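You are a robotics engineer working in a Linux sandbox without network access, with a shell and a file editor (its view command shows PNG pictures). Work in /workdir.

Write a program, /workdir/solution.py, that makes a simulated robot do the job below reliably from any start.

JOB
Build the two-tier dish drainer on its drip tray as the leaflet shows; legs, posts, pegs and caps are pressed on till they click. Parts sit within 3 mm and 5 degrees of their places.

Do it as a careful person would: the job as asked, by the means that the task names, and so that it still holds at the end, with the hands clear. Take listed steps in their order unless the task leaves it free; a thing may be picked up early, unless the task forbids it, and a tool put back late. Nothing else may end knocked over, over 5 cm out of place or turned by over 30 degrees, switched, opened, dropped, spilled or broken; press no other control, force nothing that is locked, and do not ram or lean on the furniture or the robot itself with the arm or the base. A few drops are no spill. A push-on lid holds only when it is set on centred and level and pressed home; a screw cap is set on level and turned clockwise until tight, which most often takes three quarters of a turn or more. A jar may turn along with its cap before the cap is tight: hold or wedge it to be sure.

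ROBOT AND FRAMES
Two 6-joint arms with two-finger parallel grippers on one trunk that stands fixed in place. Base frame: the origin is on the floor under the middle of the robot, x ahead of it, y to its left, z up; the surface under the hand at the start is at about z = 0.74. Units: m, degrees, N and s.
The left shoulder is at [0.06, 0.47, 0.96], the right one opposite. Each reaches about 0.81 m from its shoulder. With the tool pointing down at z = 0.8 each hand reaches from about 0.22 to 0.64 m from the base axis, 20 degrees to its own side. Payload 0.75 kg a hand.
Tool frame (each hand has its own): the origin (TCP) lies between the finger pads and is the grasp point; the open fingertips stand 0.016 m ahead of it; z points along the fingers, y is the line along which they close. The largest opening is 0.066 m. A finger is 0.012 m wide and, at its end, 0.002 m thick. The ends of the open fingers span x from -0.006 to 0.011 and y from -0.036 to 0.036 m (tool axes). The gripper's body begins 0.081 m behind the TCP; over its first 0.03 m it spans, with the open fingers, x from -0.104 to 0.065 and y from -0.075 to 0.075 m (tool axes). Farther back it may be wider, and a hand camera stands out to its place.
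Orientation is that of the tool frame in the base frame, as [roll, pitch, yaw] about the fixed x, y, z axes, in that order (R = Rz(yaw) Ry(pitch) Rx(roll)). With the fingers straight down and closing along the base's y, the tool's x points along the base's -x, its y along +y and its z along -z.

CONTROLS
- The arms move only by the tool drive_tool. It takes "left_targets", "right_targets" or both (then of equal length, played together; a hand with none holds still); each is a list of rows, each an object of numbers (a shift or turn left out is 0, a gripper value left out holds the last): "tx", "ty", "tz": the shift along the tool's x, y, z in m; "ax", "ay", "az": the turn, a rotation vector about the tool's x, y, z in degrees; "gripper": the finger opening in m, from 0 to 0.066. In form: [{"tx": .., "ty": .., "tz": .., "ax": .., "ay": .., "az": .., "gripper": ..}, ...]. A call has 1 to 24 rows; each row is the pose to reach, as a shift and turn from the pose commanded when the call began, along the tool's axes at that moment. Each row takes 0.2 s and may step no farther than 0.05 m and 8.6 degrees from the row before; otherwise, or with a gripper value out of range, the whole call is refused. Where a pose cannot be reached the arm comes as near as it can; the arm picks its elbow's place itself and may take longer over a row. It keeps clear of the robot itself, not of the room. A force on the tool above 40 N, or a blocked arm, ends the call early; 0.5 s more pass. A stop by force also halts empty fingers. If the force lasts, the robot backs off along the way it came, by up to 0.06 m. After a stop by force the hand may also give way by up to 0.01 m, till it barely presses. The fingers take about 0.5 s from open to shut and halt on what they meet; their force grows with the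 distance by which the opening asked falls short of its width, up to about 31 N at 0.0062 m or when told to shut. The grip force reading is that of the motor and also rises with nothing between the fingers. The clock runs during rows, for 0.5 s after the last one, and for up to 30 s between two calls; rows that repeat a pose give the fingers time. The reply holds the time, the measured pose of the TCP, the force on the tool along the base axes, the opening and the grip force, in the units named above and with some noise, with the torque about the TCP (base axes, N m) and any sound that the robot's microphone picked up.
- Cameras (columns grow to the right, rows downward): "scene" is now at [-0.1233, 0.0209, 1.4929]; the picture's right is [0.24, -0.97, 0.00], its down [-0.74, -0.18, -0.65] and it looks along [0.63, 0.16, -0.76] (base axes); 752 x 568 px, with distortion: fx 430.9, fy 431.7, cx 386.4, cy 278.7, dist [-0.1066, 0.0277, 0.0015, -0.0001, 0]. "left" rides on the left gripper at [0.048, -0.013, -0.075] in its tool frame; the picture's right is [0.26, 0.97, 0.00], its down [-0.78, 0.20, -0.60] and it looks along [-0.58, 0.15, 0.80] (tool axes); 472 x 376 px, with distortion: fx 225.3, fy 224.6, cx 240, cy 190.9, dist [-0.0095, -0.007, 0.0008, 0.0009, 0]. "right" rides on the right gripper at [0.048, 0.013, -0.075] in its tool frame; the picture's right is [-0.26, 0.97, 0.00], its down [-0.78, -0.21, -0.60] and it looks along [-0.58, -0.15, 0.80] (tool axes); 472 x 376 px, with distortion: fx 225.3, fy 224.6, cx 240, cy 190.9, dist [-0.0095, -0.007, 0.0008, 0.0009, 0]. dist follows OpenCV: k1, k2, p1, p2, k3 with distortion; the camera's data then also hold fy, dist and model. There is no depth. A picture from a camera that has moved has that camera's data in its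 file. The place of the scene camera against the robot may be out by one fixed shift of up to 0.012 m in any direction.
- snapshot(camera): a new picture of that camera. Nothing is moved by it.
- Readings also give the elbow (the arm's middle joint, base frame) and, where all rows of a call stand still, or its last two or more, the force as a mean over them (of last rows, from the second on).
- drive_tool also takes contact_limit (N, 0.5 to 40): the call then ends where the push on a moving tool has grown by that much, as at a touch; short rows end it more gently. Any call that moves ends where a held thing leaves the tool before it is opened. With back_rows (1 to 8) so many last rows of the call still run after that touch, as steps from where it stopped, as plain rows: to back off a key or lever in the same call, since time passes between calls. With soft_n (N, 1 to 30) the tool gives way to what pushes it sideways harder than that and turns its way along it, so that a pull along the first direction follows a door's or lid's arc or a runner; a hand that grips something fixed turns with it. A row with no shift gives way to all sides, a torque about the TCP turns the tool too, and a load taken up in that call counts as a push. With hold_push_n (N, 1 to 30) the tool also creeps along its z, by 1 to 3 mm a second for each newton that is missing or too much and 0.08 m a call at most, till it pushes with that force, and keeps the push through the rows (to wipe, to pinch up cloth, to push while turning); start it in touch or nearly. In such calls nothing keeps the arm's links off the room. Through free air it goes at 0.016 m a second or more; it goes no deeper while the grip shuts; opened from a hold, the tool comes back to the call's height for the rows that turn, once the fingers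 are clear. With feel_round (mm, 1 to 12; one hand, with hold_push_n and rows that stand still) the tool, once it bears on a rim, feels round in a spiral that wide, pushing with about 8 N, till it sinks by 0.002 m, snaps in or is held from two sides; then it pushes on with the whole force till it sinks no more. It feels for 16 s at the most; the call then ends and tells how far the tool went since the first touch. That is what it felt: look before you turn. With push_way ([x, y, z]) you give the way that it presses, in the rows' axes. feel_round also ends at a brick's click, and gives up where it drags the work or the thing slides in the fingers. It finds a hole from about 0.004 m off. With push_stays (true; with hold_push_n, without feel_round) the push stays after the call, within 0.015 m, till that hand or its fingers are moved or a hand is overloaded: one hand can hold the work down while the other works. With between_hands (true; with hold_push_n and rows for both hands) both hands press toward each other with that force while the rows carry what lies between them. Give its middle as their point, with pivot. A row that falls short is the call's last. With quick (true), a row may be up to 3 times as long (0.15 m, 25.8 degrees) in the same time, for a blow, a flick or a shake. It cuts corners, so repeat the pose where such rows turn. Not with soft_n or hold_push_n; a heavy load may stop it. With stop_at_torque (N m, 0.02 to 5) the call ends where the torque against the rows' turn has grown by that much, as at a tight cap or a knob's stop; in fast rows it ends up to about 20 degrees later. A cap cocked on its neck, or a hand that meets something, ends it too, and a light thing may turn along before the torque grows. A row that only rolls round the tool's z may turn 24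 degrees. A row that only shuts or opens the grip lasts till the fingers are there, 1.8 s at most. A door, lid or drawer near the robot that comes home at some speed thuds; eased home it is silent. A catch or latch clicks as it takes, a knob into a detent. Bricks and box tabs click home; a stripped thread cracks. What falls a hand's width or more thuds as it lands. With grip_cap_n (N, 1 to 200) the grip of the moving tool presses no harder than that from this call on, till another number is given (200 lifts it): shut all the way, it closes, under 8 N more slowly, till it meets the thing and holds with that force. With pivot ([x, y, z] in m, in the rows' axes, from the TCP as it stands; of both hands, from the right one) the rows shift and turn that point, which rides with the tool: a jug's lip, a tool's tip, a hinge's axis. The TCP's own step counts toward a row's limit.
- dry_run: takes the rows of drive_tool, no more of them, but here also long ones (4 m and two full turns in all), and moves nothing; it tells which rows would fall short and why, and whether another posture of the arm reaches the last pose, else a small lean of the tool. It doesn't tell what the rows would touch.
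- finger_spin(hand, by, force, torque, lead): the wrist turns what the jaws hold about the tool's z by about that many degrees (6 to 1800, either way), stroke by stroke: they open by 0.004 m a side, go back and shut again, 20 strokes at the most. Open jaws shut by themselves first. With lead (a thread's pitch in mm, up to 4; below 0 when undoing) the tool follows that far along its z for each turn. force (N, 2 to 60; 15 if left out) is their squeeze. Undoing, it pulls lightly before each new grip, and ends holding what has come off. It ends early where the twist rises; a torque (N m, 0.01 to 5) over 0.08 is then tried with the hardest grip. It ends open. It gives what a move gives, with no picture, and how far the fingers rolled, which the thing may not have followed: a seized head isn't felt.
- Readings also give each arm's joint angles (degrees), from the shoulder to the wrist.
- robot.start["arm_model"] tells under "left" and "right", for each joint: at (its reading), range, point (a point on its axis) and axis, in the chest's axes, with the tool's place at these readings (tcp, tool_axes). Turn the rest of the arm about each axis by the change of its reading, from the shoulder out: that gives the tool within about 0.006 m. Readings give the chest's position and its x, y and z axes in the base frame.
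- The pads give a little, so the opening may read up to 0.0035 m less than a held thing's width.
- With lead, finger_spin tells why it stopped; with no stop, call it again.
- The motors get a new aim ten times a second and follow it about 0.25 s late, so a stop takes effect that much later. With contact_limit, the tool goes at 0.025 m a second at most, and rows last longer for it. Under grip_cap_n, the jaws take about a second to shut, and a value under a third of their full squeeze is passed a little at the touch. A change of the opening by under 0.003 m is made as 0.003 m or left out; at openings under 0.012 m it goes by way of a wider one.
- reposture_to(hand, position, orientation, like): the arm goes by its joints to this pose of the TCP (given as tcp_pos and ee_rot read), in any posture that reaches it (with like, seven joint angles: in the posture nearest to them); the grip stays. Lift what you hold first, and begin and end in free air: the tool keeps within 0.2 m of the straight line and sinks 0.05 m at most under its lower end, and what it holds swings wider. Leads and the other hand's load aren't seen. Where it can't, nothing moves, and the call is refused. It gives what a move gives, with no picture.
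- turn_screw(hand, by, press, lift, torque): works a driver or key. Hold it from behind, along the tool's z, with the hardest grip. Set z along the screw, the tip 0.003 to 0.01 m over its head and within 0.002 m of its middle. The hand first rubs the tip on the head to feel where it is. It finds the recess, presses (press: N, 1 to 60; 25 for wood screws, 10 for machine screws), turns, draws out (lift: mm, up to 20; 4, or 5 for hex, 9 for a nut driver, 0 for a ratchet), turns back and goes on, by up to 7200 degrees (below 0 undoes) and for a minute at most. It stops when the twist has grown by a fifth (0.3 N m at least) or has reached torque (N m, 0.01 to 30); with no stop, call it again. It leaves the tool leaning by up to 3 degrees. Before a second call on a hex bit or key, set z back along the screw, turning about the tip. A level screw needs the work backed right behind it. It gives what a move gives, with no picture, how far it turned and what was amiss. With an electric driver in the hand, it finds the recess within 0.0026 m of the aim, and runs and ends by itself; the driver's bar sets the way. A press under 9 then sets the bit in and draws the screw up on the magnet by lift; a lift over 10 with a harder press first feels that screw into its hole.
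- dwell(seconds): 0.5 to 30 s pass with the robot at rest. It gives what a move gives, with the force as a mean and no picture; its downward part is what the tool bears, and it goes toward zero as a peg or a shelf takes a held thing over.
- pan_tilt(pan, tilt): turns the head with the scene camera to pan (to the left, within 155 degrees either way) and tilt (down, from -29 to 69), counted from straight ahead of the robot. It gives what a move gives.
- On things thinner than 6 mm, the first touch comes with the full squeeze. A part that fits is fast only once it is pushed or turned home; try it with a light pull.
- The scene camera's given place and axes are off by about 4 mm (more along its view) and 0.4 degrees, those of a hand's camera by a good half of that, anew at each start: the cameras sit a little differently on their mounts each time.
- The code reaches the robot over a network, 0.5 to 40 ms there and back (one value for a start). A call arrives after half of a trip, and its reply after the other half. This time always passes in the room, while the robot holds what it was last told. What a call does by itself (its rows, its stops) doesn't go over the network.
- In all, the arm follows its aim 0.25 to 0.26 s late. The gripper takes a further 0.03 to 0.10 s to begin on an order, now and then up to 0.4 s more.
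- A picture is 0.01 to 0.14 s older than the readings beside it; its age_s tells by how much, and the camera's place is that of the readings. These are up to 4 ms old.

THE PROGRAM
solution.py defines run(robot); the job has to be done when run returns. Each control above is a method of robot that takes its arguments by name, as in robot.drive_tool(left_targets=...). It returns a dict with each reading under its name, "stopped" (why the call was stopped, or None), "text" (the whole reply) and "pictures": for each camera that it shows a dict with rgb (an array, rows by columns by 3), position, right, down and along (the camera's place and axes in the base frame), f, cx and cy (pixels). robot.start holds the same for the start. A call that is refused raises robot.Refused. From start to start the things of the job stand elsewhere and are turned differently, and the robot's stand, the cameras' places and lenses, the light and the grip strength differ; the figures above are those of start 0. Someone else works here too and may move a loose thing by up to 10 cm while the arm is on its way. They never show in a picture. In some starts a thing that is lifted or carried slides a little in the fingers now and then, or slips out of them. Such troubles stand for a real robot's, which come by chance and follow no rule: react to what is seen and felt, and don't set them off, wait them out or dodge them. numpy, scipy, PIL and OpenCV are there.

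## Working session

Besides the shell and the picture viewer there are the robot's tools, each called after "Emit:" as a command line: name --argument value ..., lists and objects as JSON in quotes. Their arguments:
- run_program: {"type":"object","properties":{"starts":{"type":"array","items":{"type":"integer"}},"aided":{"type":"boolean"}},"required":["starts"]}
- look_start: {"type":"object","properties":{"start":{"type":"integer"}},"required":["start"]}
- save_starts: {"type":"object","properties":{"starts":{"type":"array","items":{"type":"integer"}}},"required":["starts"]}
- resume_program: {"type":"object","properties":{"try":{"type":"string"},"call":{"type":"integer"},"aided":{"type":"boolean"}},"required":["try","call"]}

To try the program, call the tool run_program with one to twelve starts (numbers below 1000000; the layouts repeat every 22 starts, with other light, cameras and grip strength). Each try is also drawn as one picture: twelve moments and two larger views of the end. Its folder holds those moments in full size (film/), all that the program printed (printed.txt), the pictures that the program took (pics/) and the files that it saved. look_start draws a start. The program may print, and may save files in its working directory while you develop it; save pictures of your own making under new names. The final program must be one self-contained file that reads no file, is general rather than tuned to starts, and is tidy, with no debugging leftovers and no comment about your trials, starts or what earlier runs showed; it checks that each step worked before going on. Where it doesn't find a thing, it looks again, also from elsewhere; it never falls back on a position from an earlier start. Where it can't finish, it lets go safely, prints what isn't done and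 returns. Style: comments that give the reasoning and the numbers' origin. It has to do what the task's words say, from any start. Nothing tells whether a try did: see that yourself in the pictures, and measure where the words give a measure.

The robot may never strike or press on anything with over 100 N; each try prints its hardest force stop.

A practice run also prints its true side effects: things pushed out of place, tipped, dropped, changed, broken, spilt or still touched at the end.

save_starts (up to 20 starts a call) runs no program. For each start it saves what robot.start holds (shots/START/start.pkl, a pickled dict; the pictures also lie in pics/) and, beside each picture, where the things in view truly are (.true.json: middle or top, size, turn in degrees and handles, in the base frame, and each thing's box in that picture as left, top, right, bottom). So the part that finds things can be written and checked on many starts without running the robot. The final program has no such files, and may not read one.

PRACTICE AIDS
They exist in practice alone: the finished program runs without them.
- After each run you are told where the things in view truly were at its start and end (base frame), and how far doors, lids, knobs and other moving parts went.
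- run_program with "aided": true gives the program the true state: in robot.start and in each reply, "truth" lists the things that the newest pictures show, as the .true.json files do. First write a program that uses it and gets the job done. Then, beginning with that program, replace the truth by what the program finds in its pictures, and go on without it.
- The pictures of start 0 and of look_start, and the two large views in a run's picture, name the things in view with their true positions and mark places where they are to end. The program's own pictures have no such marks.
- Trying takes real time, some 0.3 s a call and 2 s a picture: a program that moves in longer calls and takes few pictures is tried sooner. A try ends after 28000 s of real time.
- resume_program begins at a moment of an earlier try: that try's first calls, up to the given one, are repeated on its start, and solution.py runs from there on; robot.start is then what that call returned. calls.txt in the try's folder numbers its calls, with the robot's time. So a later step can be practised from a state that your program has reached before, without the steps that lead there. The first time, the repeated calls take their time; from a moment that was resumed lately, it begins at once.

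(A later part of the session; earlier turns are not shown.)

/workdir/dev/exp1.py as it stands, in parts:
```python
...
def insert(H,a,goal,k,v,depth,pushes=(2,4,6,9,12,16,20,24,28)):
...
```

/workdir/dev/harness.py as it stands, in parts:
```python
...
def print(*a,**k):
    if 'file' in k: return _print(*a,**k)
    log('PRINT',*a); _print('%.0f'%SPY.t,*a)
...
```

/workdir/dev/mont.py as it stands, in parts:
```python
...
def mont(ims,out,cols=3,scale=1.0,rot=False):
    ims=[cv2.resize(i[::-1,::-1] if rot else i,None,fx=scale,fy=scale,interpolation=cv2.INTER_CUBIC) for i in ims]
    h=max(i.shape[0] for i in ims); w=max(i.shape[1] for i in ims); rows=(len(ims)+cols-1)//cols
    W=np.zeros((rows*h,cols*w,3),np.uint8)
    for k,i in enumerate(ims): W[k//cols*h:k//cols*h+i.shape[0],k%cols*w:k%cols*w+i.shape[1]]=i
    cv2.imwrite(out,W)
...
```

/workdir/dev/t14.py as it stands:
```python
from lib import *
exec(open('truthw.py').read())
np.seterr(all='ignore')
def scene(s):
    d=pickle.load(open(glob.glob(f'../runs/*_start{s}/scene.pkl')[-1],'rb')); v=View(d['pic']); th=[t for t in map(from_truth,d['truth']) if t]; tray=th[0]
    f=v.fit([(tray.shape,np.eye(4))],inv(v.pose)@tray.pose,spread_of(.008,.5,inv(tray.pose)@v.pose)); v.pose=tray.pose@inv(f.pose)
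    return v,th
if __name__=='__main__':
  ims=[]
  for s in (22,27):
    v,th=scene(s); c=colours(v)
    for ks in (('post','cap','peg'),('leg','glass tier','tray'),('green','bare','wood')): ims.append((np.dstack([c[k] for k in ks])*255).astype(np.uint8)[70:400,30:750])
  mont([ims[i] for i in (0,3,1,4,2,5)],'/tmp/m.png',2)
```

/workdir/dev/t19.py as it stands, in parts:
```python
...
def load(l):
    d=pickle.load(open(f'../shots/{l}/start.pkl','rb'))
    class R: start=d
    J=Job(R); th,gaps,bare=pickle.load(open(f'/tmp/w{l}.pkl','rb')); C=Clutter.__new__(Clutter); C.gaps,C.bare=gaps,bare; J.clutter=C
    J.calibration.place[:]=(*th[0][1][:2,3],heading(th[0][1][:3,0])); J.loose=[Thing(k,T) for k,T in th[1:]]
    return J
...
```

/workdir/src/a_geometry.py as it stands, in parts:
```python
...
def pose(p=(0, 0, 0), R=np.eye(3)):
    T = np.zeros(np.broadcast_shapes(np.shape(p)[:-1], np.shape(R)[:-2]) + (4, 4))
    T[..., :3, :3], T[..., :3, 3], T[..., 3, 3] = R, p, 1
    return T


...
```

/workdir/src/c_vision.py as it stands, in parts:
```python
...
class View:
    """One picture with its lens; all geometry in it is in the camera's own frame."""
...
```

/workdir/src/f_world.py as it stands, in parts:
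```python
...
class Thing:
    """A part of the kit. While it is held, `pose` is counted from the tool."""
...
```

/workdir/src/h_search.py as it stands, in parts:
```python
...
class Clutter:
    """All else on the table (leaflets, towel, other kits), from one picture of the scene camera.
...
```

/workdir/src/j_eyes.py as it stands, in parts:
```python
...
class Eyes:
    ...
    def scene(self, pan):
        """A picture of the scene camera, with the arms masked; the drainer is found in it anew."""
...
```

View /workdir/runs/022_start67/film.png

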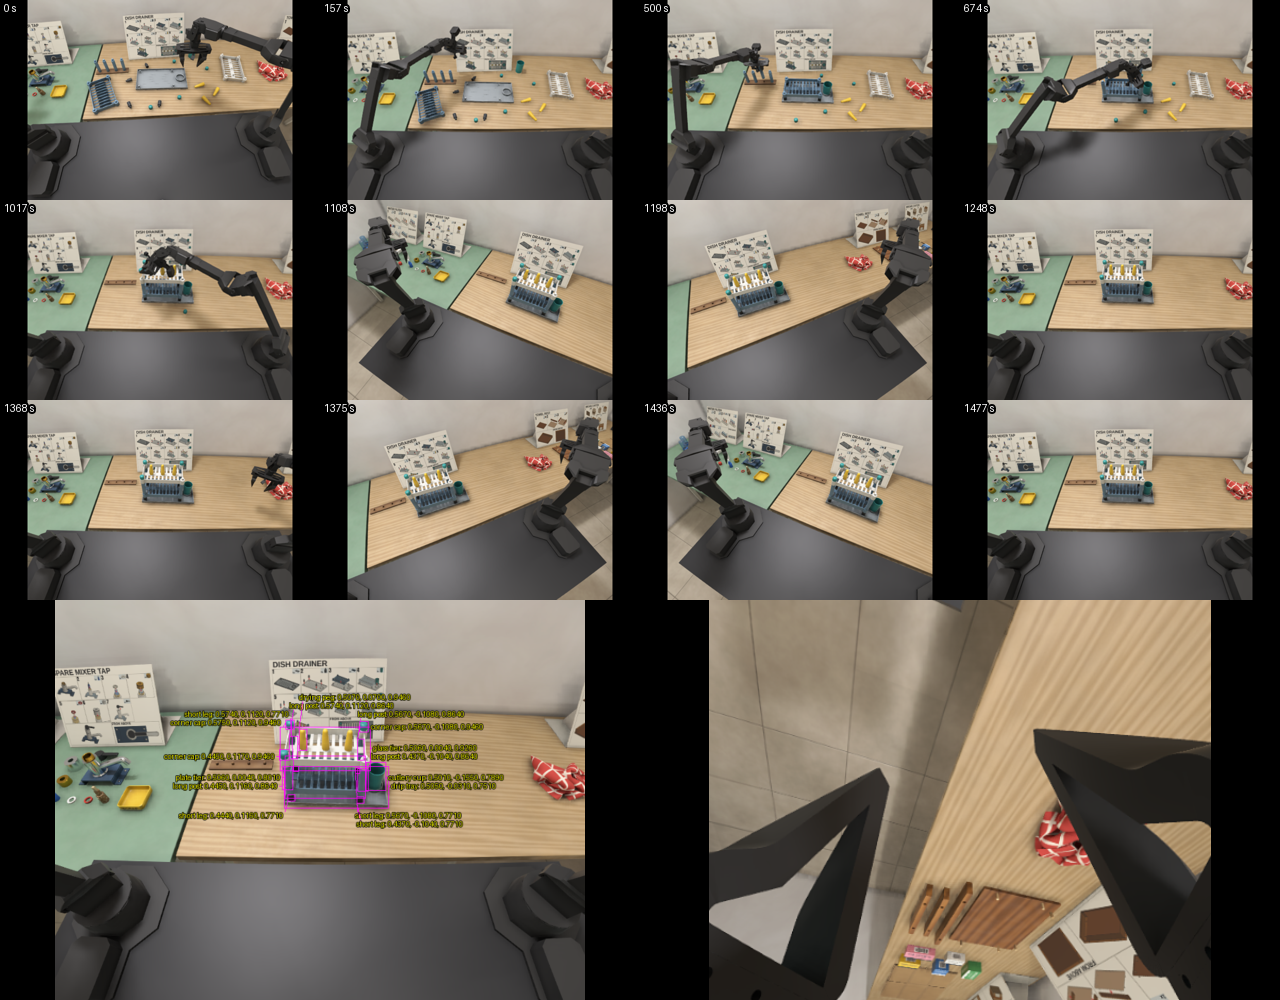

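```bash
cd /workdir/runs; awk '$2>150 && $2<380' 022_start72/log.txt | grep -v "  fit" | cut -c1-200
```

```text
 65  151.2    push 3.5 at [-1.4  0.4  9.1] axis [0.6 0.1] F [2.5 3.  6.5] open 19.5
 70  158.2    push 2 at [-1.4  0.1  4.5] axis [0.2 0.4] F [0.7 0.8 1. ] open 19.5
 72  160.0    push 6 at [ 3.9 -0.9  0.1] axis [-1.1 -0.7] F [-0.2 -0.8 11.4] open 19.5
 73  161.5    [drive_tool] None | heard: snap
 73  161.5    push 9 at [ 3.8 -0.8 -0.9] axis [-1.  -0.6] F [-0.9  0.  13.4] open 19.5
 74  162.6  pressed True
 77  165.6  SEAT leg [ 1.9 -0.5 -0.6  0.3  1.1  0. ] truth- [-1.2  2.3 -0. ] tilt 0
 77  165.6 STATE 77
 78  165.6 ===== MOVE leg [335.8  35.5 750.3] axis [ 0.8 -0.7 -0. ] right lean 58 at [0, 0, 19] to seat [75. 65. 10.]
 80  172.8 PRINT Looking the work over: the leg is not where it was
 84  181.4 STATE 84
 85  181.4 ===== MOVE leg [311.  186.6 750.3] axis [ 1.   0.3 -0. ] left lean 58 at [0, 0, 19] to [280, 100, 740][0.0, 0.0, 1.0] > right lean 24 at [0, 0, 19] to seat [75. 65. 10.]
 87  190.9  loose [308.9 187.7 749.8] hd 14 lead 0.51 truth- [-0.9  2.3  0.2] tilt 90
 90  195.4  closed 19.9 off [-0.8 -0.3 -0.6  0.1 -0.  -0.1] q [-35.2  41.2  96.6 -26.1  66.7 -33.8]
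 92  197.3  load open 19.9 F 30 truth- [-0.5  2.3  0.2] tilt 90
 95  204.7  load open 19.9 F 30 truth- [-0.   4.7  1.4] tilt 2
100  212.2 STATE 100
101  212.2 ===== MOVE leg [277.3 101.2 761. ] axis [0. 0. 1.] right lean 24 at [0, 0, 19] to seat [75. 65. 10.]
106  229.5  loose [278.3 104.4 761.9] hd -41 lead 0.00 truth- [-0.3  1.6 -0.9] tilt 0
109  233.8  closed 19.9 off [-0.5  0.   0.  -0.2 -0.3 -0.2] q [ 67.3  52.3  66.3   9.3  38.  -19.2]
111  235.9  load open 19.9 F 30 truth- [-0.9  2.1 -2. ] tilt 1
112  239.4    [drive_tool] stopped in row 14 (right hand): the held thing left the tool; the commanded pose is now the measured one | heard: thud / stopped in row 14 (right hand): the held thing left 
112  239.4 PRINT Looking the work over: the leg slipped out of the right hand
117  248.1 stock 3s {} {'leg': 1}
119  252.5 stock 2s {} {'post': 1}
121  256.9 STATE 121
123  259.0 ===== MOVE leg [285.5  18.5 750.3] axis [ 0.9  0.4 -0. ] left lean 58 at [0, 0, 19] to seat [-145.  -65.   10.]
126  267.7  loose [284.5  19.  749.8] hd 22 lead 0.21 truth- [-0.5  3.   1.2] tilt 90
131  276.1  closed 19.9 off [-0.3  1.2  0.2 -0.1 -0.1  0.1] q [-51.1  53.4  70.2 -32.3  70.  -57.9]
133  278.0  load open 19.9 F 30 truth- [-0.1  2.9  0.7] tilt 92
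135  283.2  load open 19.5 F 30 truth- [-3.2  2.5  1. ] tilt 1
137  284.8  load open 19.5 F 30 truth- [-2.9  2.6  0.8] tilt 3
140  290.5    start q [ -66.9   51.7   79.7   77.2   51.2 -117.5] at [-0.3 -0.2 14.5] axis [0.2 0.2] F [-1.1  1.7  0.7] open 19.5
143  293.1    push 2 at [-1.3 -0.   4.1] axis [ 0.2 -0.3] F [-0.4  0.1  1.4] open 19.5
145  294.7    push 6 at [-1.7  1.1  1.4] axis [0.1 1.3] F [-0.5  2.  11.5] open 19.5
146  296.2    [drive_tool] None | heard: snap
146  296.2    push 9 at [-1.4  0.9  0.3] axis [-0.1  1.2] F [-2.8  2.6 16.6] open 19.5
147  297.3  pressed True
150  300.6  SEAT leg [-0.7 -0.8 -1.   1.5 -0.1  0. ] truth- [-3.3  4.1 -0. ] tilt 0
150  300.6 STATE 150
151  300.6 ===== MOVE leg [ 307.6 -274.1  750.7] axis [ 1.  -0.2 -0. ] right lean -52 at [0, 0, 19] to seat [ 75. -65.  10.]
156  316.2  loose [ 308.  -272.3  749.7] hd -13 lead 0.34 truth- [1.  2.3 0.3] tilt 90
158  318.3  loose [ 307.6 -272.3  749.4] hd -13 lead 0.58 truth- [1.4 2.3 0.6] tilt 90
161  322.7  closed 19.9 off [ 1.3 -0.7 -0.2  0.1  0.1  0.1] q [  24.9   38.4  105.7   24.3   70.  -157.5]
163  324.4  load open 19.9 F 30 truth- [1.3 2.4 0.8] tilt 90
165  329.7  load open 19.9 F 30 truth- [-0.2  3.2  1.3] tilt 1
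167  331.4  load open 19.9 F 31 truth- [-0.8  3.6  0.3] tilt 1
168  333.3    start q [ 57.2  33.6 119.2 -86.8  47.6 -34.7] at [ 0.4 -0.6 15.3] axis [0.3 0. ] F [-1.  -0.9  0.6] open 19.9
171  335.7    push 2 at [ 0.5 -2.1  6.6] axis [-1.2  3.3] F [0.7 0.6 1. ] open 19.9
173  336.9    push 3 at [ 2.3 -3.8  0.8] axis [-2.1  4.4] F [0.4 0.  2.1] open 19.9
175  338.2    push 3 at [ 2.3 -4.   0.6] axis [-2.4  4.9] F [-0.2 -0.3  6.1] open 19.9
177  339.4    push 6 at [ 1.  -0.8  0.6] axis [-0.4 -0.4] F [-0.3 -0.5 10.2] open 19.9
179  340.6    push 9 at [ 0.6 -0.7  0.3] axis [-0.1 -0.5] F [ 0.5 -0.5 14.2] open 19.9
180  341.9    [drive_tool] None | heard: snap
180  341.9    push 12 at [ 0.6 -0.8 -0.5] axis [-0.2 -0.5] F [ 1.1  0.6 17. ] open 19.9
181  343.0  pressed True
184  346.3  SEAT leg [ 1.4 -1.6 -1.1 -1.1 -0.5 -0. ] truth- [-2.   2.8 -0. ] tilt 0
184  346.3 STATE 184
185  346.3 PRINT Looking the work over: no leg can be brought to its seat
189  366.4 stock 3s {} {'leg': 1}
191  371.0 STATE 191
193  374.6 PRINT Looking the work over: no leg can be brought to its seat
194  374.6 stock 3s {} {'leg': 1}
```

```bash
cd /workdir/runs; for s in 68 69 74; do echo == $s; grep -E "=====|PRINT|NOT FED|pressed False|FINAL|thud" 022_start$s/log.txt | cut -c1-200; done
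```

```text
== 68
 46  113.8 ===== TWIST right peg [621.3 -42.  749.6] heading -93 radial 37 skew -30
 59  147.6 ===== MOVE leg [298.8 105.2 750.3] axis [-0.7 -0.7  0. ] left lean -48 at [0, 0, 19] to seat [-145.   65.   10.]
 87  191.6 ===== MOVE leg [618.5  64.5 750.4] axis [-1.  -0.1  0. ] left lean 52 at [0, 0, 19] tip to [530, 300, 740][0.0, 0.0, 1.0] > left lean -32 at [0, 0, 19] to seat [75. 65. 10.]
106  228.6 ===== MOVE leg [326.6 251.2 750.4] axis [-0.7  0.7 -0. ] left lean -90 at [0, 0, 19] to [341, 268, 750][-0.5, -0.9, 0.0] > left lean 45 at [0, 0, 19] to seat [75. 65. 10.]
124  260.0 ===== MOVE leg [331.2 249.4 750.3] axis [-0.5 -0.9  0. ] left lean 45 at [0, 0, 19] to seat [75. 65. 10.]
153  301.8 ===== MOVE leg [530.1 300.4 761. ] axis [0. 0. 1.] left lean -12 at [0, 0, 19] to seat [-145.  -65.   10.]
179  338.2 ===== MOVE leg [283.1 -53.  750.3] axis [ 1.   0.3 -0. ] right lean -52 at [0, 0, 19] to seat [ 75. -65.  10.]
207  380.8 ===== MOVE plate tier [407.8 412.  760.9] axis [-0. -0.  1.] left lean -12 at [0, 0, 15] to seat [-35.   0.  40.]
235  427.2 ===== MOVE cup [ 627.  -184.7  782.3] axis [ 0. -0.  1.] right lean -24 at [0, 0, 72] to seat [124.8   0.    5.9]
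271  480.4 ===== MOVE post [655.2 409.6 801.3] axis [-0.  0.  1.] left lean 12 at [0, 0, 75] to seat [-145.    65.    69.9]
297  529.1 ===== MOVE post [643.8 293.7 801.3] axis [-0. -0.  1.] left lean 32 at [0, 0, 75] to seat [75.  65.  69.9]
327  572.8 ===== MOVE post [650.1 351.7 801. ] axis [-0.  0.  1.] left lean -12 at [0, 0, 75] to seat [-145.   -65.    69.9]
357  614.4 ===== MOVE post [662.1 468.  801. ] axis [-0. -0.  1.] left lean -12 at [0, 0, 75] to seat [ 75.  -65.   69.9]
390  658.8 ===== MOVE glass tier [ 480.3 -283.4  761.2] axis [-0.  0.  1.] right lean 40 at [0, 0, 15] to seat [-35.   0. 165.]
415  699.2 ===== MOVE peg [ 713.6 -300.1  749.5] axis [-0.9 -0.3 -0.1] right lean -58 at [0, 0, 30] to seat [-100.8    0.   171.4]
448  747.4 ===== MOVE peg [620.  -45.6 749.6] axis [-0.8 -0.7 -0.1] right lean -58 at [0, 0, 30] to seat [-35.    0.  171.4]
448  747.4 PRINT Looking the work over: there is no way for the right arm
453  759.3 ===== MOVE peg [620.  -45.6 749.6] axis [-0.8 -0.7 -0.1] right lean -58 at [0, 0, 30] to seat [-35.    0.  171.4]
465  782.2 PRINT Looking the work over: there is no way for the right arm
468  789.3 ===== PUT AWAY peg
476  801.6 ===== MOVE peg [620.8 -45.  749.2] axis [-0.8 -0.6 -0.1] right lean -58 at [0, 0, 30] to seat [-35.    0.  171.4]
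485  814.7 PRINT Looking the work over: there is no way for the right arm
488  821.8 ===== PUT AWAY peg
496  834.0 ===== MOVE peg [620.3 -44.1 748.9] axis [-0.7 -0.7 -0.1] right lean -58 at [0, 0, 30] to seat [-35.    0.  171.4]
503  843.5 PRINT Looking the work over: there is no way for the right arm
506  850.6 ===== PUT AWAY peg
514  862.4 ===== MOVE peg [ 645.  -396.   749.6] axis [-0.3  0.9 -0.1] right lean -48 at [0, 0, 30] to seat [-35.    0.  171.4]
548  906.6 ===== MOVE peg [ 430.2 -348.4  749.6] axis [-0.5  0.9 -0.1] right lean -42 at [0, 0, 30] to seat [ 30.8   0.  171.4]
580  945.9 ===== MOVE cap [268.  189.8 750.4] axis [-0. -0.  1.] left lean 12 at [0, 0, 10] to seat [-145.    65.   195.7]
606  993.6 ===== MOVE cap [ 320.8 -122.6  750.4] axis [-0.  0.  1.] right lean 32 at [0, 0, 10] to seat [ 75.   65.  195.7]
630 1034.9 ===== MOVE cap [289.1  30.1 750.4] axis [-0.  0.  1.] left lean 12 at [0, 0, 10] to seat [-145.   -65.   195.7]
660 1091.9 ===== MOVE cap [ 352.8 -168.1  750.4] axis [-0.  0.  1.] right lean 12 at [0, 0, 10] to seat [ 75.  -65.  195.7]
691 1144.1 FINAL []
692 1148.9 PRINT built 18 of 18, cpu 153
== 69
 42  103.8 ===== MOVE peg [ 643.2 -153.7  749.3] axis [ 1.  -0.  -0.1] right lean 122 at [0, 0, 30] to [530, -316, 752][-0.0, -1.0, -0.1] 
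 58  140.8 ===== MOVE cap [648.9 -50.7 750.5] axis [ 0. -0.  1.] right lean 42 at [0, 0, 10] tip to [280, -100, 740][0.0, 0.0, 1.0] 
 73  170.0 ===== MOVE leg [304.6 281.7 750.3] axis [ 1.   0.1 -0. ] left lean 58 at [0, 0, 19] to seat [-145.   65.   10.]
107  223.8 ===== MOVE leg [336.7 117.4 750.4] axis [-0.1  1.   0. ] left lean 66 at [0, 0, 19] to seat [ 75. -65.  10.]
138  264.9 ===== MOVE leg [296.2 -21.5 750.3] axis [1.  0.3 0. ] left lean -52 at [0, 0, 19] to seat [-145.  -65.   10.]
169  311.7 ===== MOVE post [593.8 213.6 801.4] axis [-0. -0.  1.] left lean -45 at [0, 0, 75] to [253, 4, 750][0.5, 0.9, 0.0] 
187  344.8 ===== MOVE leg [623.1 277.2 750.4] axis [0.9 0.4 0. ] left lean 114 at [0, 0, 19] to [330, 21, 750][-0.0, -1.0, 0.0] > right lean -38 at [0, 0, 19] to seat [75. 65. 10.]
190  353.2 PRINT Looking the work over: the leg is not where it was
195  361.9 ===== TWIST left leg [280.1 168.4 750.4] heading 115 radial -54 skew 20
208  393.4 ===== TWIST left leg [280.1 166.8 750.4] heading 162 radial -54 skew -20
220  423.8 ===== MOVE leg [282.8 169.7 750.4] axis [-0.5  0.9 -0. ] left lean 48 at [0, 0, 19] tip to [330, 0, 740][0.0, 0.0, 1.0] > right lean 24 at [0, 0, 19] to seat [75. 65. 10.]
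222  434.7 PRINT Looking the work over: the left hand has no room
226  442.2 ===== TWIST left leg [282.5 167.1 750.1] heading 116 radial -54 skew 20
238  469.1 ===== MOVE leg [280.2 169.7 750.4] axis [-1.   0.3  0. ] left lean 102 at [0, 0, 19] to [330, 21, 750][-0.0, -1.0, 0.0] > right lean -38 at [0, 0, 19] to seat [75. 65. 10.]
255  504.4 ===== MOVE leg [331.1  -0.4 750.3] axis [-0. -1.  0.] right lean -38 at [0, 0, 19] to seat [75. 65. 10.]
286  549.7 ===== MOVE plate tier [440.9 295.3 761.1] axis [ 0. -0.  1.] left lean -24 at [0, 0, 15] to seat [-35.   0.  40.]
313  597.8 ===== MOVE cup [ 662.  -330.5  782.2] axis [ 0. -0.  1.] right lean -12 at [0, 0, 72] to seat [124.8   0.    5.9]
341  640.9 ===== MOVE post [632.5 385.3 801.3] axis [-0. -0.  1.] left lean -12 at [0, 0, 75] to seat [-145.    65.    69.9]
377  699.8 ===== MOVE post [280.2  52.1 750.3] axis [0.5 0.9 0. ] left lean -52 at [0, 0, 75] to seat [ 75.  -65.   69.9]
409  748.0 ===== MOVE post [620.8 328.2 801.1] axis [-0. -0.  1.] left lean 12 at [0, 0, 75] to seat [-145.   -65.    69.9]
434  785.0 PRINT Looking the work over: no post can be brought to its seat
438  797.5 ===== TWIST left post [726.2 233.2 750.3] heading 44 radial -19 skew 50
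444  811.7 PRINT Looking the work over: the left arm stopped: stopped in row 1 (left hand): the held thing left the tool; the commanded pose is now the measured one
451  821.6 ===== MOVE post [732.2 230.7 750.4] axis [ 1.   0.2 -0. ] left lean 138 at [0, 0, 50] tip to [457, 346, 750][-0.5, -0.9, 0.0] > left lean -52 at [0, 0, 75] to seat [75.  65.  69.9]
468  855.0 ===== MOVE post [429.8 300.3 750.3] axis [-0.5 -0.9  0. ] left lean -52 at [0, 0, 75] to seat [75.  65.  69.9]
496  895.8 ===== MOVE glass tier [ 599.  -535.2  761.2] axis [-0.  0.  1.] right lean 24 at [0, 0, 15] to seat [-35.   0. 165.]
523  941.5 ===== MOVE peg [ 439.5 -271.2  749.6] axis [-0.9  0.5 -0.1] right lean -42 at [0, 0, 30] to seat [ 30.8   0.  171.4]
557  990.6 ===== MOVE peg [ 321.3 -317.5  749.7] axis [ 0.4  0.9 -0.1] right lean -42 at [0, 0, 30] to seat [-35.    0.  171.4]
590 1033.7 ===== MOVE peg [ 530.  -349.7  749.6] axis [-0.  -1.  -0.1] right lean -42 at [0, 0, 30] to seat [-100.8    0.   171.4]
625 1081.8 ===== MOVE cap [ 411.  -370.9  750.5] axis [-0.  0.  1.] right lean 24 at [0, 0, 10] to seat [ 75.   65.  195.7]
652 1119.4 ===== MOVE cap [ 325.4 -155.8  750.5] axis [-0.  0.  1.] left lean 32 at [0, 0, 10] to seat [-145.    65.   195.7]
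680 1171.2 ===== MOVE cap [ 579.2 -264.2  750.5] axis [-0. -0.  1.] right lean 12 at [0, 0, 10] to seat [ 75.  -65.  195.7]
704 1209.8 ===== MOVE cap [ 279.9 -101.2  750.5] axis [0. 0. 1.] left lean 12 at [0, 0, 10] to seat [-145.   -65.   195.7]
736 1268.7 FINAL [('drying peg', [0.491, 0.003, 0.945], 1)]
738 1274.8 PRINT built 18 of 18, cpu 179
== 74
 46  120.3 ===== MOVE leg [312.4 248.1 750.4] axis [-0.7  0.7  0. ] left lean 52 at [0, 0, 19] to seat [-145.   65.   10.]
 51  146.2 PRINT Looking the work over: the leg is not where it was
 55  152.2 ===== MOVE leg [383.7 224.3 750.4] axis [-0.9  0.5  0. ] left lean -90 at [0, 0, 19] to [351, 200, 750][-1.0, 0.0, 0.0] > left lean -45 at [0, 0, 19] to seat [-145.   65.   10.]
 71  182.5 ===== MOVE leg [329.3 202.  750.3] axis [-1.  0.  0.] left lean -45 at [0, 0, 19] to seat [-145.   65.   10.]
 95  214.9 ===== MOVE leg [288.1 139.1 750.5] axis [ 0.1 -1.   0. ] right lean 52 at [0, 0, 19] to seat [75. 65. 10.]
131  268.2 ===== MOVE leg [295.7 352.3 750.3] axis [-0.6 -0.8  0. ] left lean -52 at [0, 0, 19] to seat [-145.  -65.   10.]
174  327.5 ===== MOVE leg [364.1  24.7 750.2] axis [-1. -0.  0.] left lean -48 at [0, 0, 19] to seat [ 75. -65.  10.]
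225  395.8 ===== MOVE plate tier [434.1 391.5 760.8] axis [0. 0. 1.] left lean 0 at [0, 0, 15] to seat [-35.   0.  40.]
250  433.1 ===== MOVE cup [ 574.3 -351.5  782.2] axis [0. 0. 1.] right lean -12 at [0, 0, 72] to seat [124.8   0.    5.9]
286  484.0 ===== MOVE post [578.6 353.  801.3] axis [-0. -0.  1.] left lean 12 at [0, 0, 75] to seat [-145.    65.    69.9]
315  536.5 ===== MOVE post [571.9 410.7 801.2] axis [-0. -0.  1.] left lean 38 at [0, 0, 75] to seat [75.  65.  69.9]
347  582.4 ===== MOVE post [565.7 469.  801.3] axis [-0. -0.  1.] left lean 0 at [0, 0, 75] to seat [-145.   -65.    69.9]
372  616.7 ===== MOVE post [585.9 295.6 801.4] axis [-0.  0.  1.] left lean 12 at [0, 0, 75] to seat [ 75.  -65.   69.9]
413  673.7 ===== MOVE glass tier [ 393.2 -369.6  761.3] axis [-0.  0.  1.] right lean 54 at [0, 0, 15] to seat [-35.   0. 165.]
447  728.8  pressed False
470  752.3  pressed False
471  755.2 PRINT Looking the work over: the glass tier does not go home
475  765.2 ===== PUT AWAY glass tier
484  781.3 ===== MOVE glass tier [ 489.7 -449.4  761.1] axis [0. 0. 1.] right lean 54 at [0, 0, 15] to seat [-35.   0. 165.]
519  825.8 ===== MOVE peg [319.5 -58.2 749.6] axis [-0.9  0.5 -0.1] left lean -45 at [0, 0, 30] to seat [-100.8    0.   171.4]
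530  856.7 PRINT Looking the work over: the left arm stopped: out of reach
536  868.5 ===== MOVE peg [316.7 -59.6 749.1] axis [-0.9  0.4 -0.1] left lean -58 at [0, 0, 30] to seat [-100.8    0.   171.4]
569  913.5 ===== MOVE peg [ 556.7 -150.2  749.5] axis [-0.9 -0.5 -0.1] right lean -66 at [0, 0, 30] to seat [-35.    0.  171.4]
597  959.9 ===== MOVE peg [314.8  34.4 749.7] axis [-0.1 -1.  -0.1] right lean -42 at [0, 0, 30] to seat [ 30.8   0.  171.4]
635 1011.8 ===== MOVE cap [ 278.9 -131.6  750.5] axis [-0.  0.  1.] left lean 24 at [0, 0, 10] to seat [-145.    65.   195.7]
666 1069.2 ===== MOVE cap [ 331.1 -189.4  750.5] axis [-0.  0.  1.] right lean 42 at [0, 0, 10] to seat [ 75.   65.  195.7]
697 1118.9 ===== MOVE cap [361.5 140.9 750.4] axis [-0. -0.  1.] left lean 0 at [0, 0, 10] to seat [-145.   -65.   195.7]
726 1169.4 ===== MOVE cap [ 453.3 -135.9  750.4] axis [-0.  0.  1.] right lean 24 at [0, 0, 10] to seat [ 75.  -65.  195.7]
756 1223.6 FINAL []
757 1228.1 PRINT built 18 of 18, cpu 157
```

```bash
cd /workdir; cat dev/lib.py; cat dev/mont.py; cat dev/t20.py; cat dev/edit.py; ls runs/022_start72/pics | tail -30; awk '$2>238 && $2<260' runs/022_start72/log.txt | cut -c1-160
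```

```text
import glob,pickle,json,sys,time
for _f in sorted(glob.glob('/workdir/src/*.py')): exec(compile(open(_f).read(),_f,'exec'))
from mont import mont
np.set_printoptions(suppress=True,linewidth=170,precision=2)
def draw(v,T,parts,im=None,col=(0,0,255),s=2,blockers=()):
    if im is None: im=cv2.resize(v.rgb[...,::-1],None,fx=s,fy=s,interpolation=cv2.INTER_CUBIC)
    P=v.visible(T,parts,blockers,2.5)[:,:3]
    for u in v.project(apply(T,P)): 
        x,y=np.round((u+.5)*s-.5).astype(int); im[y:y+1+(s>2),x:x+1+(s>2)]=col
    return im
import sys,cv2,numpy as np
def mont(ims,out,cols=3,scale=1.0,rot=False):
    ims=[cv2.resize(i[::-1,::-1] if rot else i,None,fx=scale,fy=scale,interpolation=cv2.INTER_CUBIC) for i in ims]
    h=max(i.shape[0] for i in ims); w=max(i.shape[1] for i in ims); rows=(len(ims)+cols-1)//cols
    W=np.zeros((rows*h,cols*w,3),np.uint8)
    for k,i in enumerate(ims): W[k//cols*h:k//cols*h+i.shape[0],k%cols*w:k%cols*w+i.shape[1]]=i
    cv2.imwrite(out,W)
if __name__=='__main__':
    out,cols,scale,rot=sys.argv[1],int(sys.argv[2]),float(sys.argv[3]),int(sys.argv[4])
    ims=[]
    for f in sys.argv[5:]:
        i=cv2.imread(f)
        if rot: i=i[::-1,::-1].copy()
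        cv2.putText(i,f.split('/')[-1][:-4],(3,12),0,0.4,(0,0,255),1); ims.append(i)
    mont(ims,out,cols,scale)
from lib import *
M=pickle.load(open(sys.argv[1]+'/moves.pkl','rb')); t0,t1=map(float,sys.argv[2:4])
for n,r0,a0,w,push,load,t,r1,a1,F,te in M:
    if t0<=t<=t1: print(n[0],'%.1f-%.1f'%(t,te),len(w),'want',w[-1]-r0,'aim-goal',a1-w[-1],'err',r1-w[-1],'mm',np.round((chain(r1)[2]-chain(w[-1])[2])[:3,3]*1e3,1),'F',F)
def edit(p,*pairs):
    p='/workdir/'+p; s=open(p).read()
    for a,b in pairs:
        if isinstance(a,tuple):
            i=s.index(a[0]); j=s.index(a[1],i) if a[1] else len(s); s=s[:i]+b+s[j:]
        else:
            assert a in s,(p,a); s=s.replace(a,b)
    open(p,'w').write(s)
201_right.json
201_right.png
203_right.json
203_right.png
205_right.json
205_right.png
207_right.json
207_right.png
212_right.json
212_right.png
213_scene.json
213_scene.png
218_scene.json
218_scene.png
220_scene.json
220_scene.png
222_scene.json
222_scene.png
223_scene.json
223_scene.png
225_scene.json
225_scene.png
227_scene.json
227_scene.png
229_scene.json
229_scene.png
230_scene.json
230_scene.png
232_scene.json
232_scene.png
112  239.4    [drive_tool] stopped in row 14 (right hand): the held thing left the tool; the commanded pose is now the measured one | heard: thud / stopped in r
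112  239.4 PRINT Looking the work over: the leg slipped out of the right hand
117  248.1   fit 41 leg share 0.68 n 536 off [ 0.5 -0.2  0.   0.1  0.1  0.1] 0.2s
117  248.1 stock 3s {} {'leg': 1}
119  252.5   fit 42 leg share 0.68 n 544 off [ 3.2 -0.7  1.3  0.  -0.1 -0. ] 0.2s
119  252.5 stock 2s {} {'post': 1}
121  256.9   fit 43 leg share 0.69 n 535 off [ 1.3  0.4 -0.4  0.1  0.1 -0. ] 0.2s
121  256.9 STATE 121
123  259.0   fit 44 leg share 0.68 n 536 off [ 0.4  0.1 -0.2  0.1  0.   0. ] 0.2s
123  259.0 ===== MOVE leg [285.5  18.5 750.3] axis [ 0.9  0.4 -0. ] left lean 58 at [0, 0, 19] to seat [-145.  -65.   10.]
```

```bash
cd /workdir; cat > dev/st.py <<'EOF'
from lib import *
class FakeRobot:
    Refused=RuntimeError
def job_from(path):
    d=pickle.load(open(path,'rb')); r=FakeRobot(); r.start=d['arms'][0]['reply']
    J=Job(r); J.__dict__.update(d['job']); J.calibration.values[:]=d['values']; J.calibration.spread=d['spread']
    for a,x in zip(J.arms,d['arms']): a.__dict__.update(x)
    J.built=[Thing('tray',np.eye(4)) if x is None else Thing(x[0],STEPS[x[0]][x[1]]) for x in d['seats']]; J.loose=[Thing(*x) for x in d['loose']]
    J.clutter=Clutter.__new__(Clutter); J.clutter.__dict__.update({k:(v.astype(float) if v.dtype==np.float16 else v) for k,v in d['clutter'].items()})
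    return J
def show(J):
    for t in J.loose: print(t.kind,np.round(t.middle*1e3),np.round(t.pose[:3,2],1))
def pic_view(path):
    d=json.load(open(path[:-4]+'.json')); d['rgb']=cv2.imread(path)[...,::-1]; return View(d)
EOF
cd dev; python -c "
from st import *
for n in (121,191):
    J=job_from('../runs/022_start72/state%d.pkl'%n); print(n); show(J)
"; ls ../runs/022_start72/pics/*scene.png | tr '\n' ' ' | sed 's/..\/runs\/022_start72\/pics\///g'; python - <<'EOF'
import cv2
i=cv2.imread('/workdir/runs/022_start72/pics/213_scene.png'); cv2.imwrite('/tmp/a.png',cv2.resize(i[80:380,150:650],None,fx=2.2,fy=2.2,interpolation=cv2.INTER_CUBIC))
EOF
```

```text
121
leg [ 308. -274.  751.] [ 1.  -0.2 -0. ]
plate tier [458. 169. 761.] [0. 0. 1.]
cup [ 633. -189.  782.] [ 0. -0.  1.]
post [649. 105. 801.] [-0. -0.  1.]
glass tier [ 480. -503.  761.] [-0. -0.  1.]
peg [ 336. -187.  750.] [ 1.   0.2 -0.1]
peg [ 348. -347.  750.] [-1.  -0.1 -0.1]
peg [ 670. -499.  749.] [ 0.5 -0.9 -0.1]
cap [ 343. -395.  751.] [-0.  0.  1.]
cap [ 288. -132.  750.] [-0.  0.  1.]
cap [ 352. -132.  750.] [-0.  0.  1.]
cap [332. -78. 750.] [-0.  0.  1.]
leg [286.  19. 750.] [ 0.9  0.4 -0. ]
leg [655. 224. 750.] [-1.  -0.2  0. ]
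post [640. 280. 801.] [-0.  0.  1.]
post [641. 220. 802.] [-0. -0.  1.]
post [647. 163. 802.] [-0. -0.  1.]
191
plate tier [458. 169. 761.] [0. 0. 1.]
cup [ 633. -189.  782.] [ 0. -0.  1.]
glass tier [ 480. -503.  761.] [-0. -0.  1.]
peg [ 336. -187.  750.] [ 1.   0.2 -0.1]
peg [ 348. -347.  750.] [-1.  -0.1 -0.1]
peg [ 670. -499.  749.] [ 0.5 -0.9 -0.1]
cap [ 343. -395.  751.] [-0.  0.  1.]
cap [ 288. -132.  750.] [-0.  0.  1.]
cap [ 352. -132.  750.] [-0.  0.  1.]
cap [332. -78. 750.] [-0.  0.  1.]
leg [666. 166. 750.] [1.  0.1 0. ]
post [644. 163. 802.] [-0. -0.  1.]
post [651. 105. 802.] [-0.  0.  1.]
post [641. 280. 801.] [0. 0. 1.]
post [646. 222. 801.] [0. 0. 1.]
000_scene.png 008_scene.png 057_scene.png 058_scene.png 097_scene.png 104_scene.png 105_scene.png 123_scene.png 141_scene.png 143_scene.png 145_scene.png 147_scene.png 177_scene.png 213_scene.png 218_scene.png 220_scene.png 222_scene.png 223_scene.png 225_scene.png 227_scene.png 229_scene.png 230_scene.png 232_scene.png 
```

View /tmp/a.png

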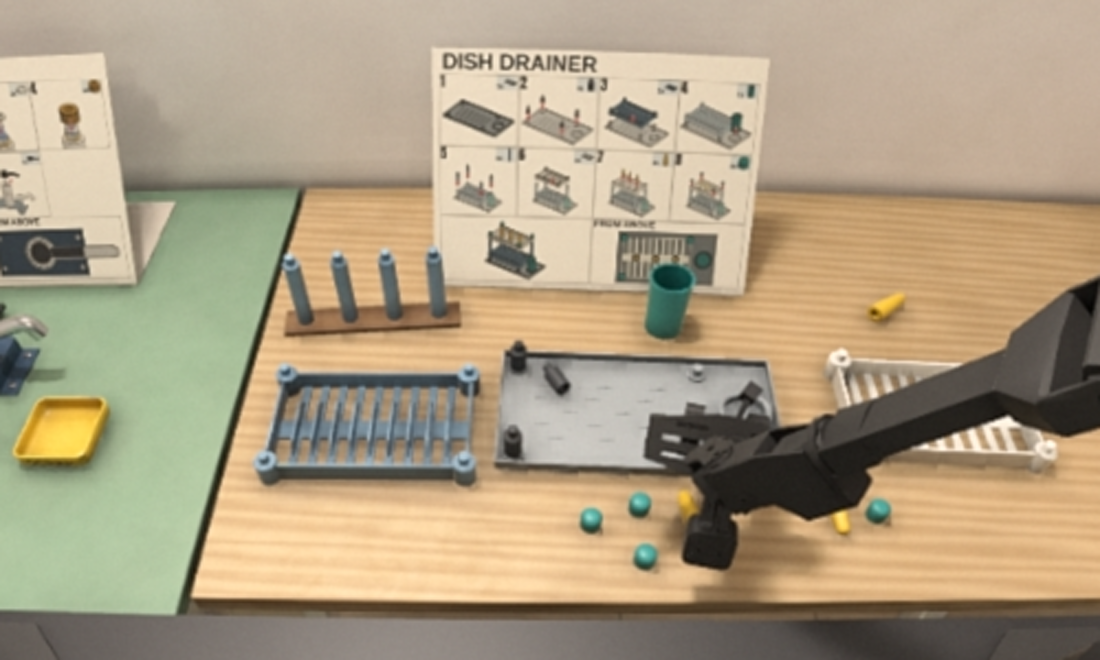

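```bash
cd /workdir; ls shots | tr '\n' ' '; ls shots/0 shots/0/pics; cat dev/truthw.py; cat dev/t18.py | head -50
```

```text
0 1 10 11 12 13 14 15 16 17 18 19 2 20 21 3 4 5 6 7 8 9 shots/0:
pics
start.pkl

shots/0/pics:
000_left.json
000_left.png
000_left.true.json
000_right.json
000_right.png
000_right.true.json
000_scene.json
000_scene.png
000_scene.true.json
KIND={'drip tray':'tray','plate tier':'plate tier','glass tier':'glass tier','short leg':'leg','long post':'post','cutlery cup':'cup','corner cap':'cap'}
def from_truth(t):
    k=KIND.get(t['name'],'peg' if 'peg' in t['name'] else None)
    if k is None: return None
    c=np.array(t['centre']); S=SHAPES[k]
    if t['tilt']>45:
        R=turn('z',t['yaw']+180)@turn('y',90); return Thing(k,pose(np.r_[c[:2],t['foot_top_z'][0]+S.high[0]]-R[:,2]*S.high[2]/2,R))
    return Thing(k,pose(np.r_[c[:2],t['foot_top_z'][0]],turn('z',t['yaw'])))
def truth_things(s):
    seen={}
    for c in ('scene','left','right'):
        for t in json.load(open(f'/workdir/shots/{s}/pics/000_{c}.true.json'))['things']: seen[(t['name'],tuple(t['centre']))]=t
    return [t for t in map(from_truth,seen.values()) if t]
from t14 import *
KIT={'tray':1,'plate tier':1,'glass tier':1,'cup':1,'post':4,'peg':3,'cap':4,'leg':4}
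for s in map(int,sys.argv[1:]):
    v,th=scene(s); S=Search(v); known=[]; t0=time.time(); line=''
    for kind,n in KIT.items():
        F=S.find(kind,n,known); tr=[t for t in th if t.kind==kind]; known+=F
        if len(F)<n: line+=' missing '+kind
        for t in F:
            if tr:
                u=min(tr,key=lambda u:length(t.middle-u.middle)); d=length(t.middle-u.middle)*1e3
                a=angle(t.pose[:3,2],u.pose[:3,2]) if is_round(kind) else abs(wrap(heading(t.pose[:3,0])-heading(u.pose[:3,0]),360 if kind=='tray' else 180))
                if d>7 or a>10: line+=' %s %.0fmm %.0f°'%(kind,d,a)
    t1=time.time(); C=Clutter(S,known)
    print(s,'%.0fs %.1fs'%(t1-t0,time.time()-t1),'least %.2f'%min(t.score for t in known),line)
    pickle.dump(([(t.kind,t.pose) for t in known],C.gaps.astype(np.float32),C.bare),open(f'/tmp/w{s%22}.pkl','wb'))
    h=(C.gaps==0).sum(2); im=cv2.applyColorMap(np.uint8(np.sqrt(h/43)*255),cv2.COLORMAP_JET); im[(h==0)]=(60,60,60); im[(h==0)&C.bare]=(150,190,220)
    im=cv2.resize(im,None,fx=3,fy=3,interpolation=cv2.INTER_NEAREST)
    for t in known: cv2.polylines(im,[cv2.convexHull(((apply(t.pose,t.shape.corners)-C.LOW)/C.CELL*3+1)[:,1::-1].astype(np.int32))],True,(0,0,0))
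    cv2.imwrite(f'/tmp/s{s}.png',im[::-1,::-1])
```

```bash
cd /workdir/runs; awk '$2>300 && $2<362' 022_start69/log.txt | cut -c1-170;  awk '$2>775 && $2<825' 022_start69/log.txt | cut -c1-170; grep -n "stock\|SEARCH" 022_start69/log.txt | head -20
```

```text
158  301.7    start q [-62.9  54.3  72.8  52.4  76.7  52.9] at [ 0.5  0.3 14.8] axis [0.1 0. ] F [-0.5  2.7 -0.2] open 19.8
161  304.2   fit 64 leg share 0.78 n 86 off [-0.1  0.1  0.2  0.1  0.1 -0. ] 0.2s
161  304.2    push 2 at [ 0.2 -0.5  5.4] axis [0.  0.3] F [-0.2  0.1  1.3] open 19.8
163  305.9   fit 65 leg share 0.80 n 85 off [-0.  -0.1  0.2 -0.1 -0.1  0. ] 0.1s
163  305.9    push 6 at [-0.1 -0.7  1.7] axis [0.2 0.1] F [ 0.2 -1.1  9.2] open 19.8
164  307.5    [drive_tool] None | heard: snap
164  307.5    push 9 at [ 0.3 -0.3  0.6] axis [ 0.3 -0.2] F [-1.1 -0.2 13.5] open 19.8
165  308.6  pressed True
168  311.7   fit 66 leg share 0.76 n 84 off [-0.3  0.3 -1.7 -0.8  1.4  0. ] 0.1s
168  311.7  SEAT leg [-0.3  0.3 -1.7 -0.8  1.4  0. ] truth- [-0.6 -2.  -0. ] tilt 0
168  311.7 STATE 168
169  311.7   fit 67 leg share 0.69 n 255 off [ 1.1 -0.2 -0.2  0.1  0.1  0.1] 0.2s
169  311.7 ===== MOVE post [593.8 213.6 801.4] axis [-0. -0.  1.] left lean -45 at [0, 0, 75] to [253, 4, 750][0.5, 0.9, 0.0] 
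171  321.2   fit 68 post share 0.78 n 98 off [-0.7  0.3 -1.   0.1  0.4  0.2] 0.1s
171  321.2  loose [593.5 213.8 800.5] hd -23 lead 0.00 truth- [-0.5 -1.8  0.5] tilt 0
173  323.3   fit 69 post share 0.79 n 104 off [ 0.1 -0.3 -0.  -0.1  0.1  0.1] 0.1s
173  323.3  loose [593.7 213.6 800.4] hd -8 lead 0.00 truth- [-0.7 -1.6  0.6] tilt 0
177  330.1  closed 19.6 off [-0.1  0.6 -0.9 -0.3 -0.   0.3] q [-38.2  43.5  81.   57.8  45.1  82.8]
179  332.2   fit 70 post share 0.88 n 104 off [ 0.2  0.3  0.5  0.1 -0.2  0. ] 0.1s
179  332.2  load open 19.6 F 28 truth- [-0.3 -2.1  0.3] tilt 0
182  338.7   fit 71 post share 0.74 n 102 off [-0.6  0.5  0.4  0.3  0.2  0. ] 0.2s
182  338.7  load open 19.6 F 28 truth- [ 0.8 -1.4 -0.5] tilt 90
186  344.8 STATE 186
187  344.8   fit 72 leg share 0.74 n 389 off [ 0.6 -0.4 -0.   0.1  0.1  0.2] 0.2s
187  344.8 ===== MOVE leg [623.1 277.2 750.4] axis [0.9 0.4 0. ] left lean 114 at [0, 0, 19] to [330, 21, 750][-0.0, -1.0, 0.0] > right lean -38 at [0, 0, 19] to seat [75
190  353.2   fit 73 leg share 0.25 n 93 off [ 0.   1.7  4.3  7.8 -0.1 -0. ] 0.1s
190  353.2   fit 74 leg share 0.27 n 115 off [ 0.  -7.1  8.1 -9.5  0.   0. ] 0.1s
190  353.2 PRINT Looking the work over: the leg is not where it was
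194  361.9   fit 75 leg share 0.69 n 533 off [ 0.5  0.1 -0.4  0.1  0.1  0.1] 0.2s
194  361.9 STATE 194
195  361.9   fit 76 leg share 0.69 n 533 off [ 0.4 -0.  -0.2  0.1  0.1  0.1] 0.2s
195  361.9 ===== TWIST left leg [280.1 168.4 750.4] heading 115 radial -54 skew 20
426  777.4   fit 171 post share 0.64 n 146 off [-1.4  1.1  0.3  0.7  0.9 -0. ] 0.1s
426  777.4    push 2 at [-1.  -0.3  7.2] axis [0.7 0.4] F [ 0.  -0.6  0. ] open 19.6
428  779.1   fit 172 post share 0.72 n 144 off [ 0.8 -0.7  0.2 -0.6 -0.7 -0. ] 0.1s
428  779.1    push 6 at [-0.6 -0.   2.9] axis [0.3 0.2] F [ 0.6  0.4 10.8] open 19.6
429  780.6    [drive_tool] None | heard: snap
429  780.6    push 9 at [0.3 0.7 1.5] axis [0. 0.] F [-1.5  2.2 18.7] open 19.6
430  781.7  pressed True
433  785.0   fit 173 post share 0.58 n 131 off [-1.4 -0.9  2.3 -0.4 -0.2 -0. ] 0.1s
433  785.0  SEAT post [-1.4 -0.9  2.3 -0.4 -0.2 -0. ] truth- [ 0.2 -1.1  0.5] tilt 0
433  785.0 STATE 433
434  785.0   fit 174 post share 0.61 n 1020 off [ 0.2 -1.   0.9  0.   0.1  0.3] 0.2s
434  785.0 PRINT Looking the work over: no post can be brought to its seat
437  797.5   fit 175 post share 0.61 n 1130 off [ 0.2 -1.   1.  -0.   0.1  0.2] 0.2s
437  797.5 STATE 437
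438  797.5   fit 176 post share 0.60 n 1132 off [ 0.2 -1.   1.1 -0.   0.1  0.2] 0.2s
438  797.5 ===== TWIST left post [726.2 233.2 750.3] heading 44 radial -19 skew 50
441  806.2   fit 177 post share 0.73 n 174 off [-0.1  2.  -1.7  0.8  1.1  0. ] 0.1s
441  806.2   fit 178 post share 0.72 n 161 off [ 0.2 -2.  12.3 -0.2 -0.   0. ] 0.1s
441  806.2  loose [724.1 232.9 749.4] hd 44 lead 0.06 truth- [ 3.9 -1.9  1.6] tilt 90
444  811.7    [drive_tool] stopped in row 1 (left hand): the held thing left the tool; the commanded pose is now the measured one | stopped in row 1 (left hand): the held
444  811.7 PRINT Looking the work over: the left arm stopped: stopped in row 1 (left hand): the held thing left the tool; the commanded pose is now the measured one
450  821.6   fit 179 post share 0.61 n 1132 off [ 0.2 -0.8  1.1 -0.   0.1  0.1] 0.2s
450  821.6 STATE 450
451  821.6   fit 180 post share 0.60 n 1131 off [ 0.1 -0.7  0.9 -0.   0.1  0.1] 0.2s
451  821.6 ===== MOVE post [732.2 230.7 750.4] axis [ 1.   0.2 -0. ] left lean 138 at [0, 0, 50] tip to [457, 346, 750][-0.5, -0.9, 0.0] > left lean -52 at [0, 0, 75] to 
```

```bash
cd /workdir; ls runs/022_start69/pics/*scene.png | xargs -n1 basename | tr '\n' ' '; python - <<'EOF'
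import cv2,glob,sys
sys.path.insert(0,'dev')
from mont import mont
fs=sorted(glob.glob('runs/022_start69/pics/*scene.png'))
ims=[]
for f in fs[1:19]:
    i=cv2.imread(f)[120:340,170:420].copy(); cv2.putText(i,f.split('/')[-1][:3],(3,12),0,0.5,(0,0,255),1); ims.append(i)
mont(ims,'/tmp/a.png',6,1)
EOF
```

```text
000_scene.png 008_scene.png 055_scene.png 056_scene.png 075_scene.png 092_scene.png 130_scene.png 164_scene.png 198_scene.png 217_scene.png 224_scene.png 225_scene.png 238_scene.png 239_scene.png 251_scene.png 252_scene.png 257_scene.png 258_scene.png 270_scene.png 271_scene.png 289_scene.png 321_scene.png 349_scene.png 378_scene.png 415_scene.png 448_scene.png 473_scene.png 476_scene.png 477_scene.png 489_scene.png 490_scene.png 507_scene.png 535_scene.png 562_scene.png 596_scene.png 629_scene.png 664_scene.png 691_scene.png 719_scene.png 743_scene.png 
```

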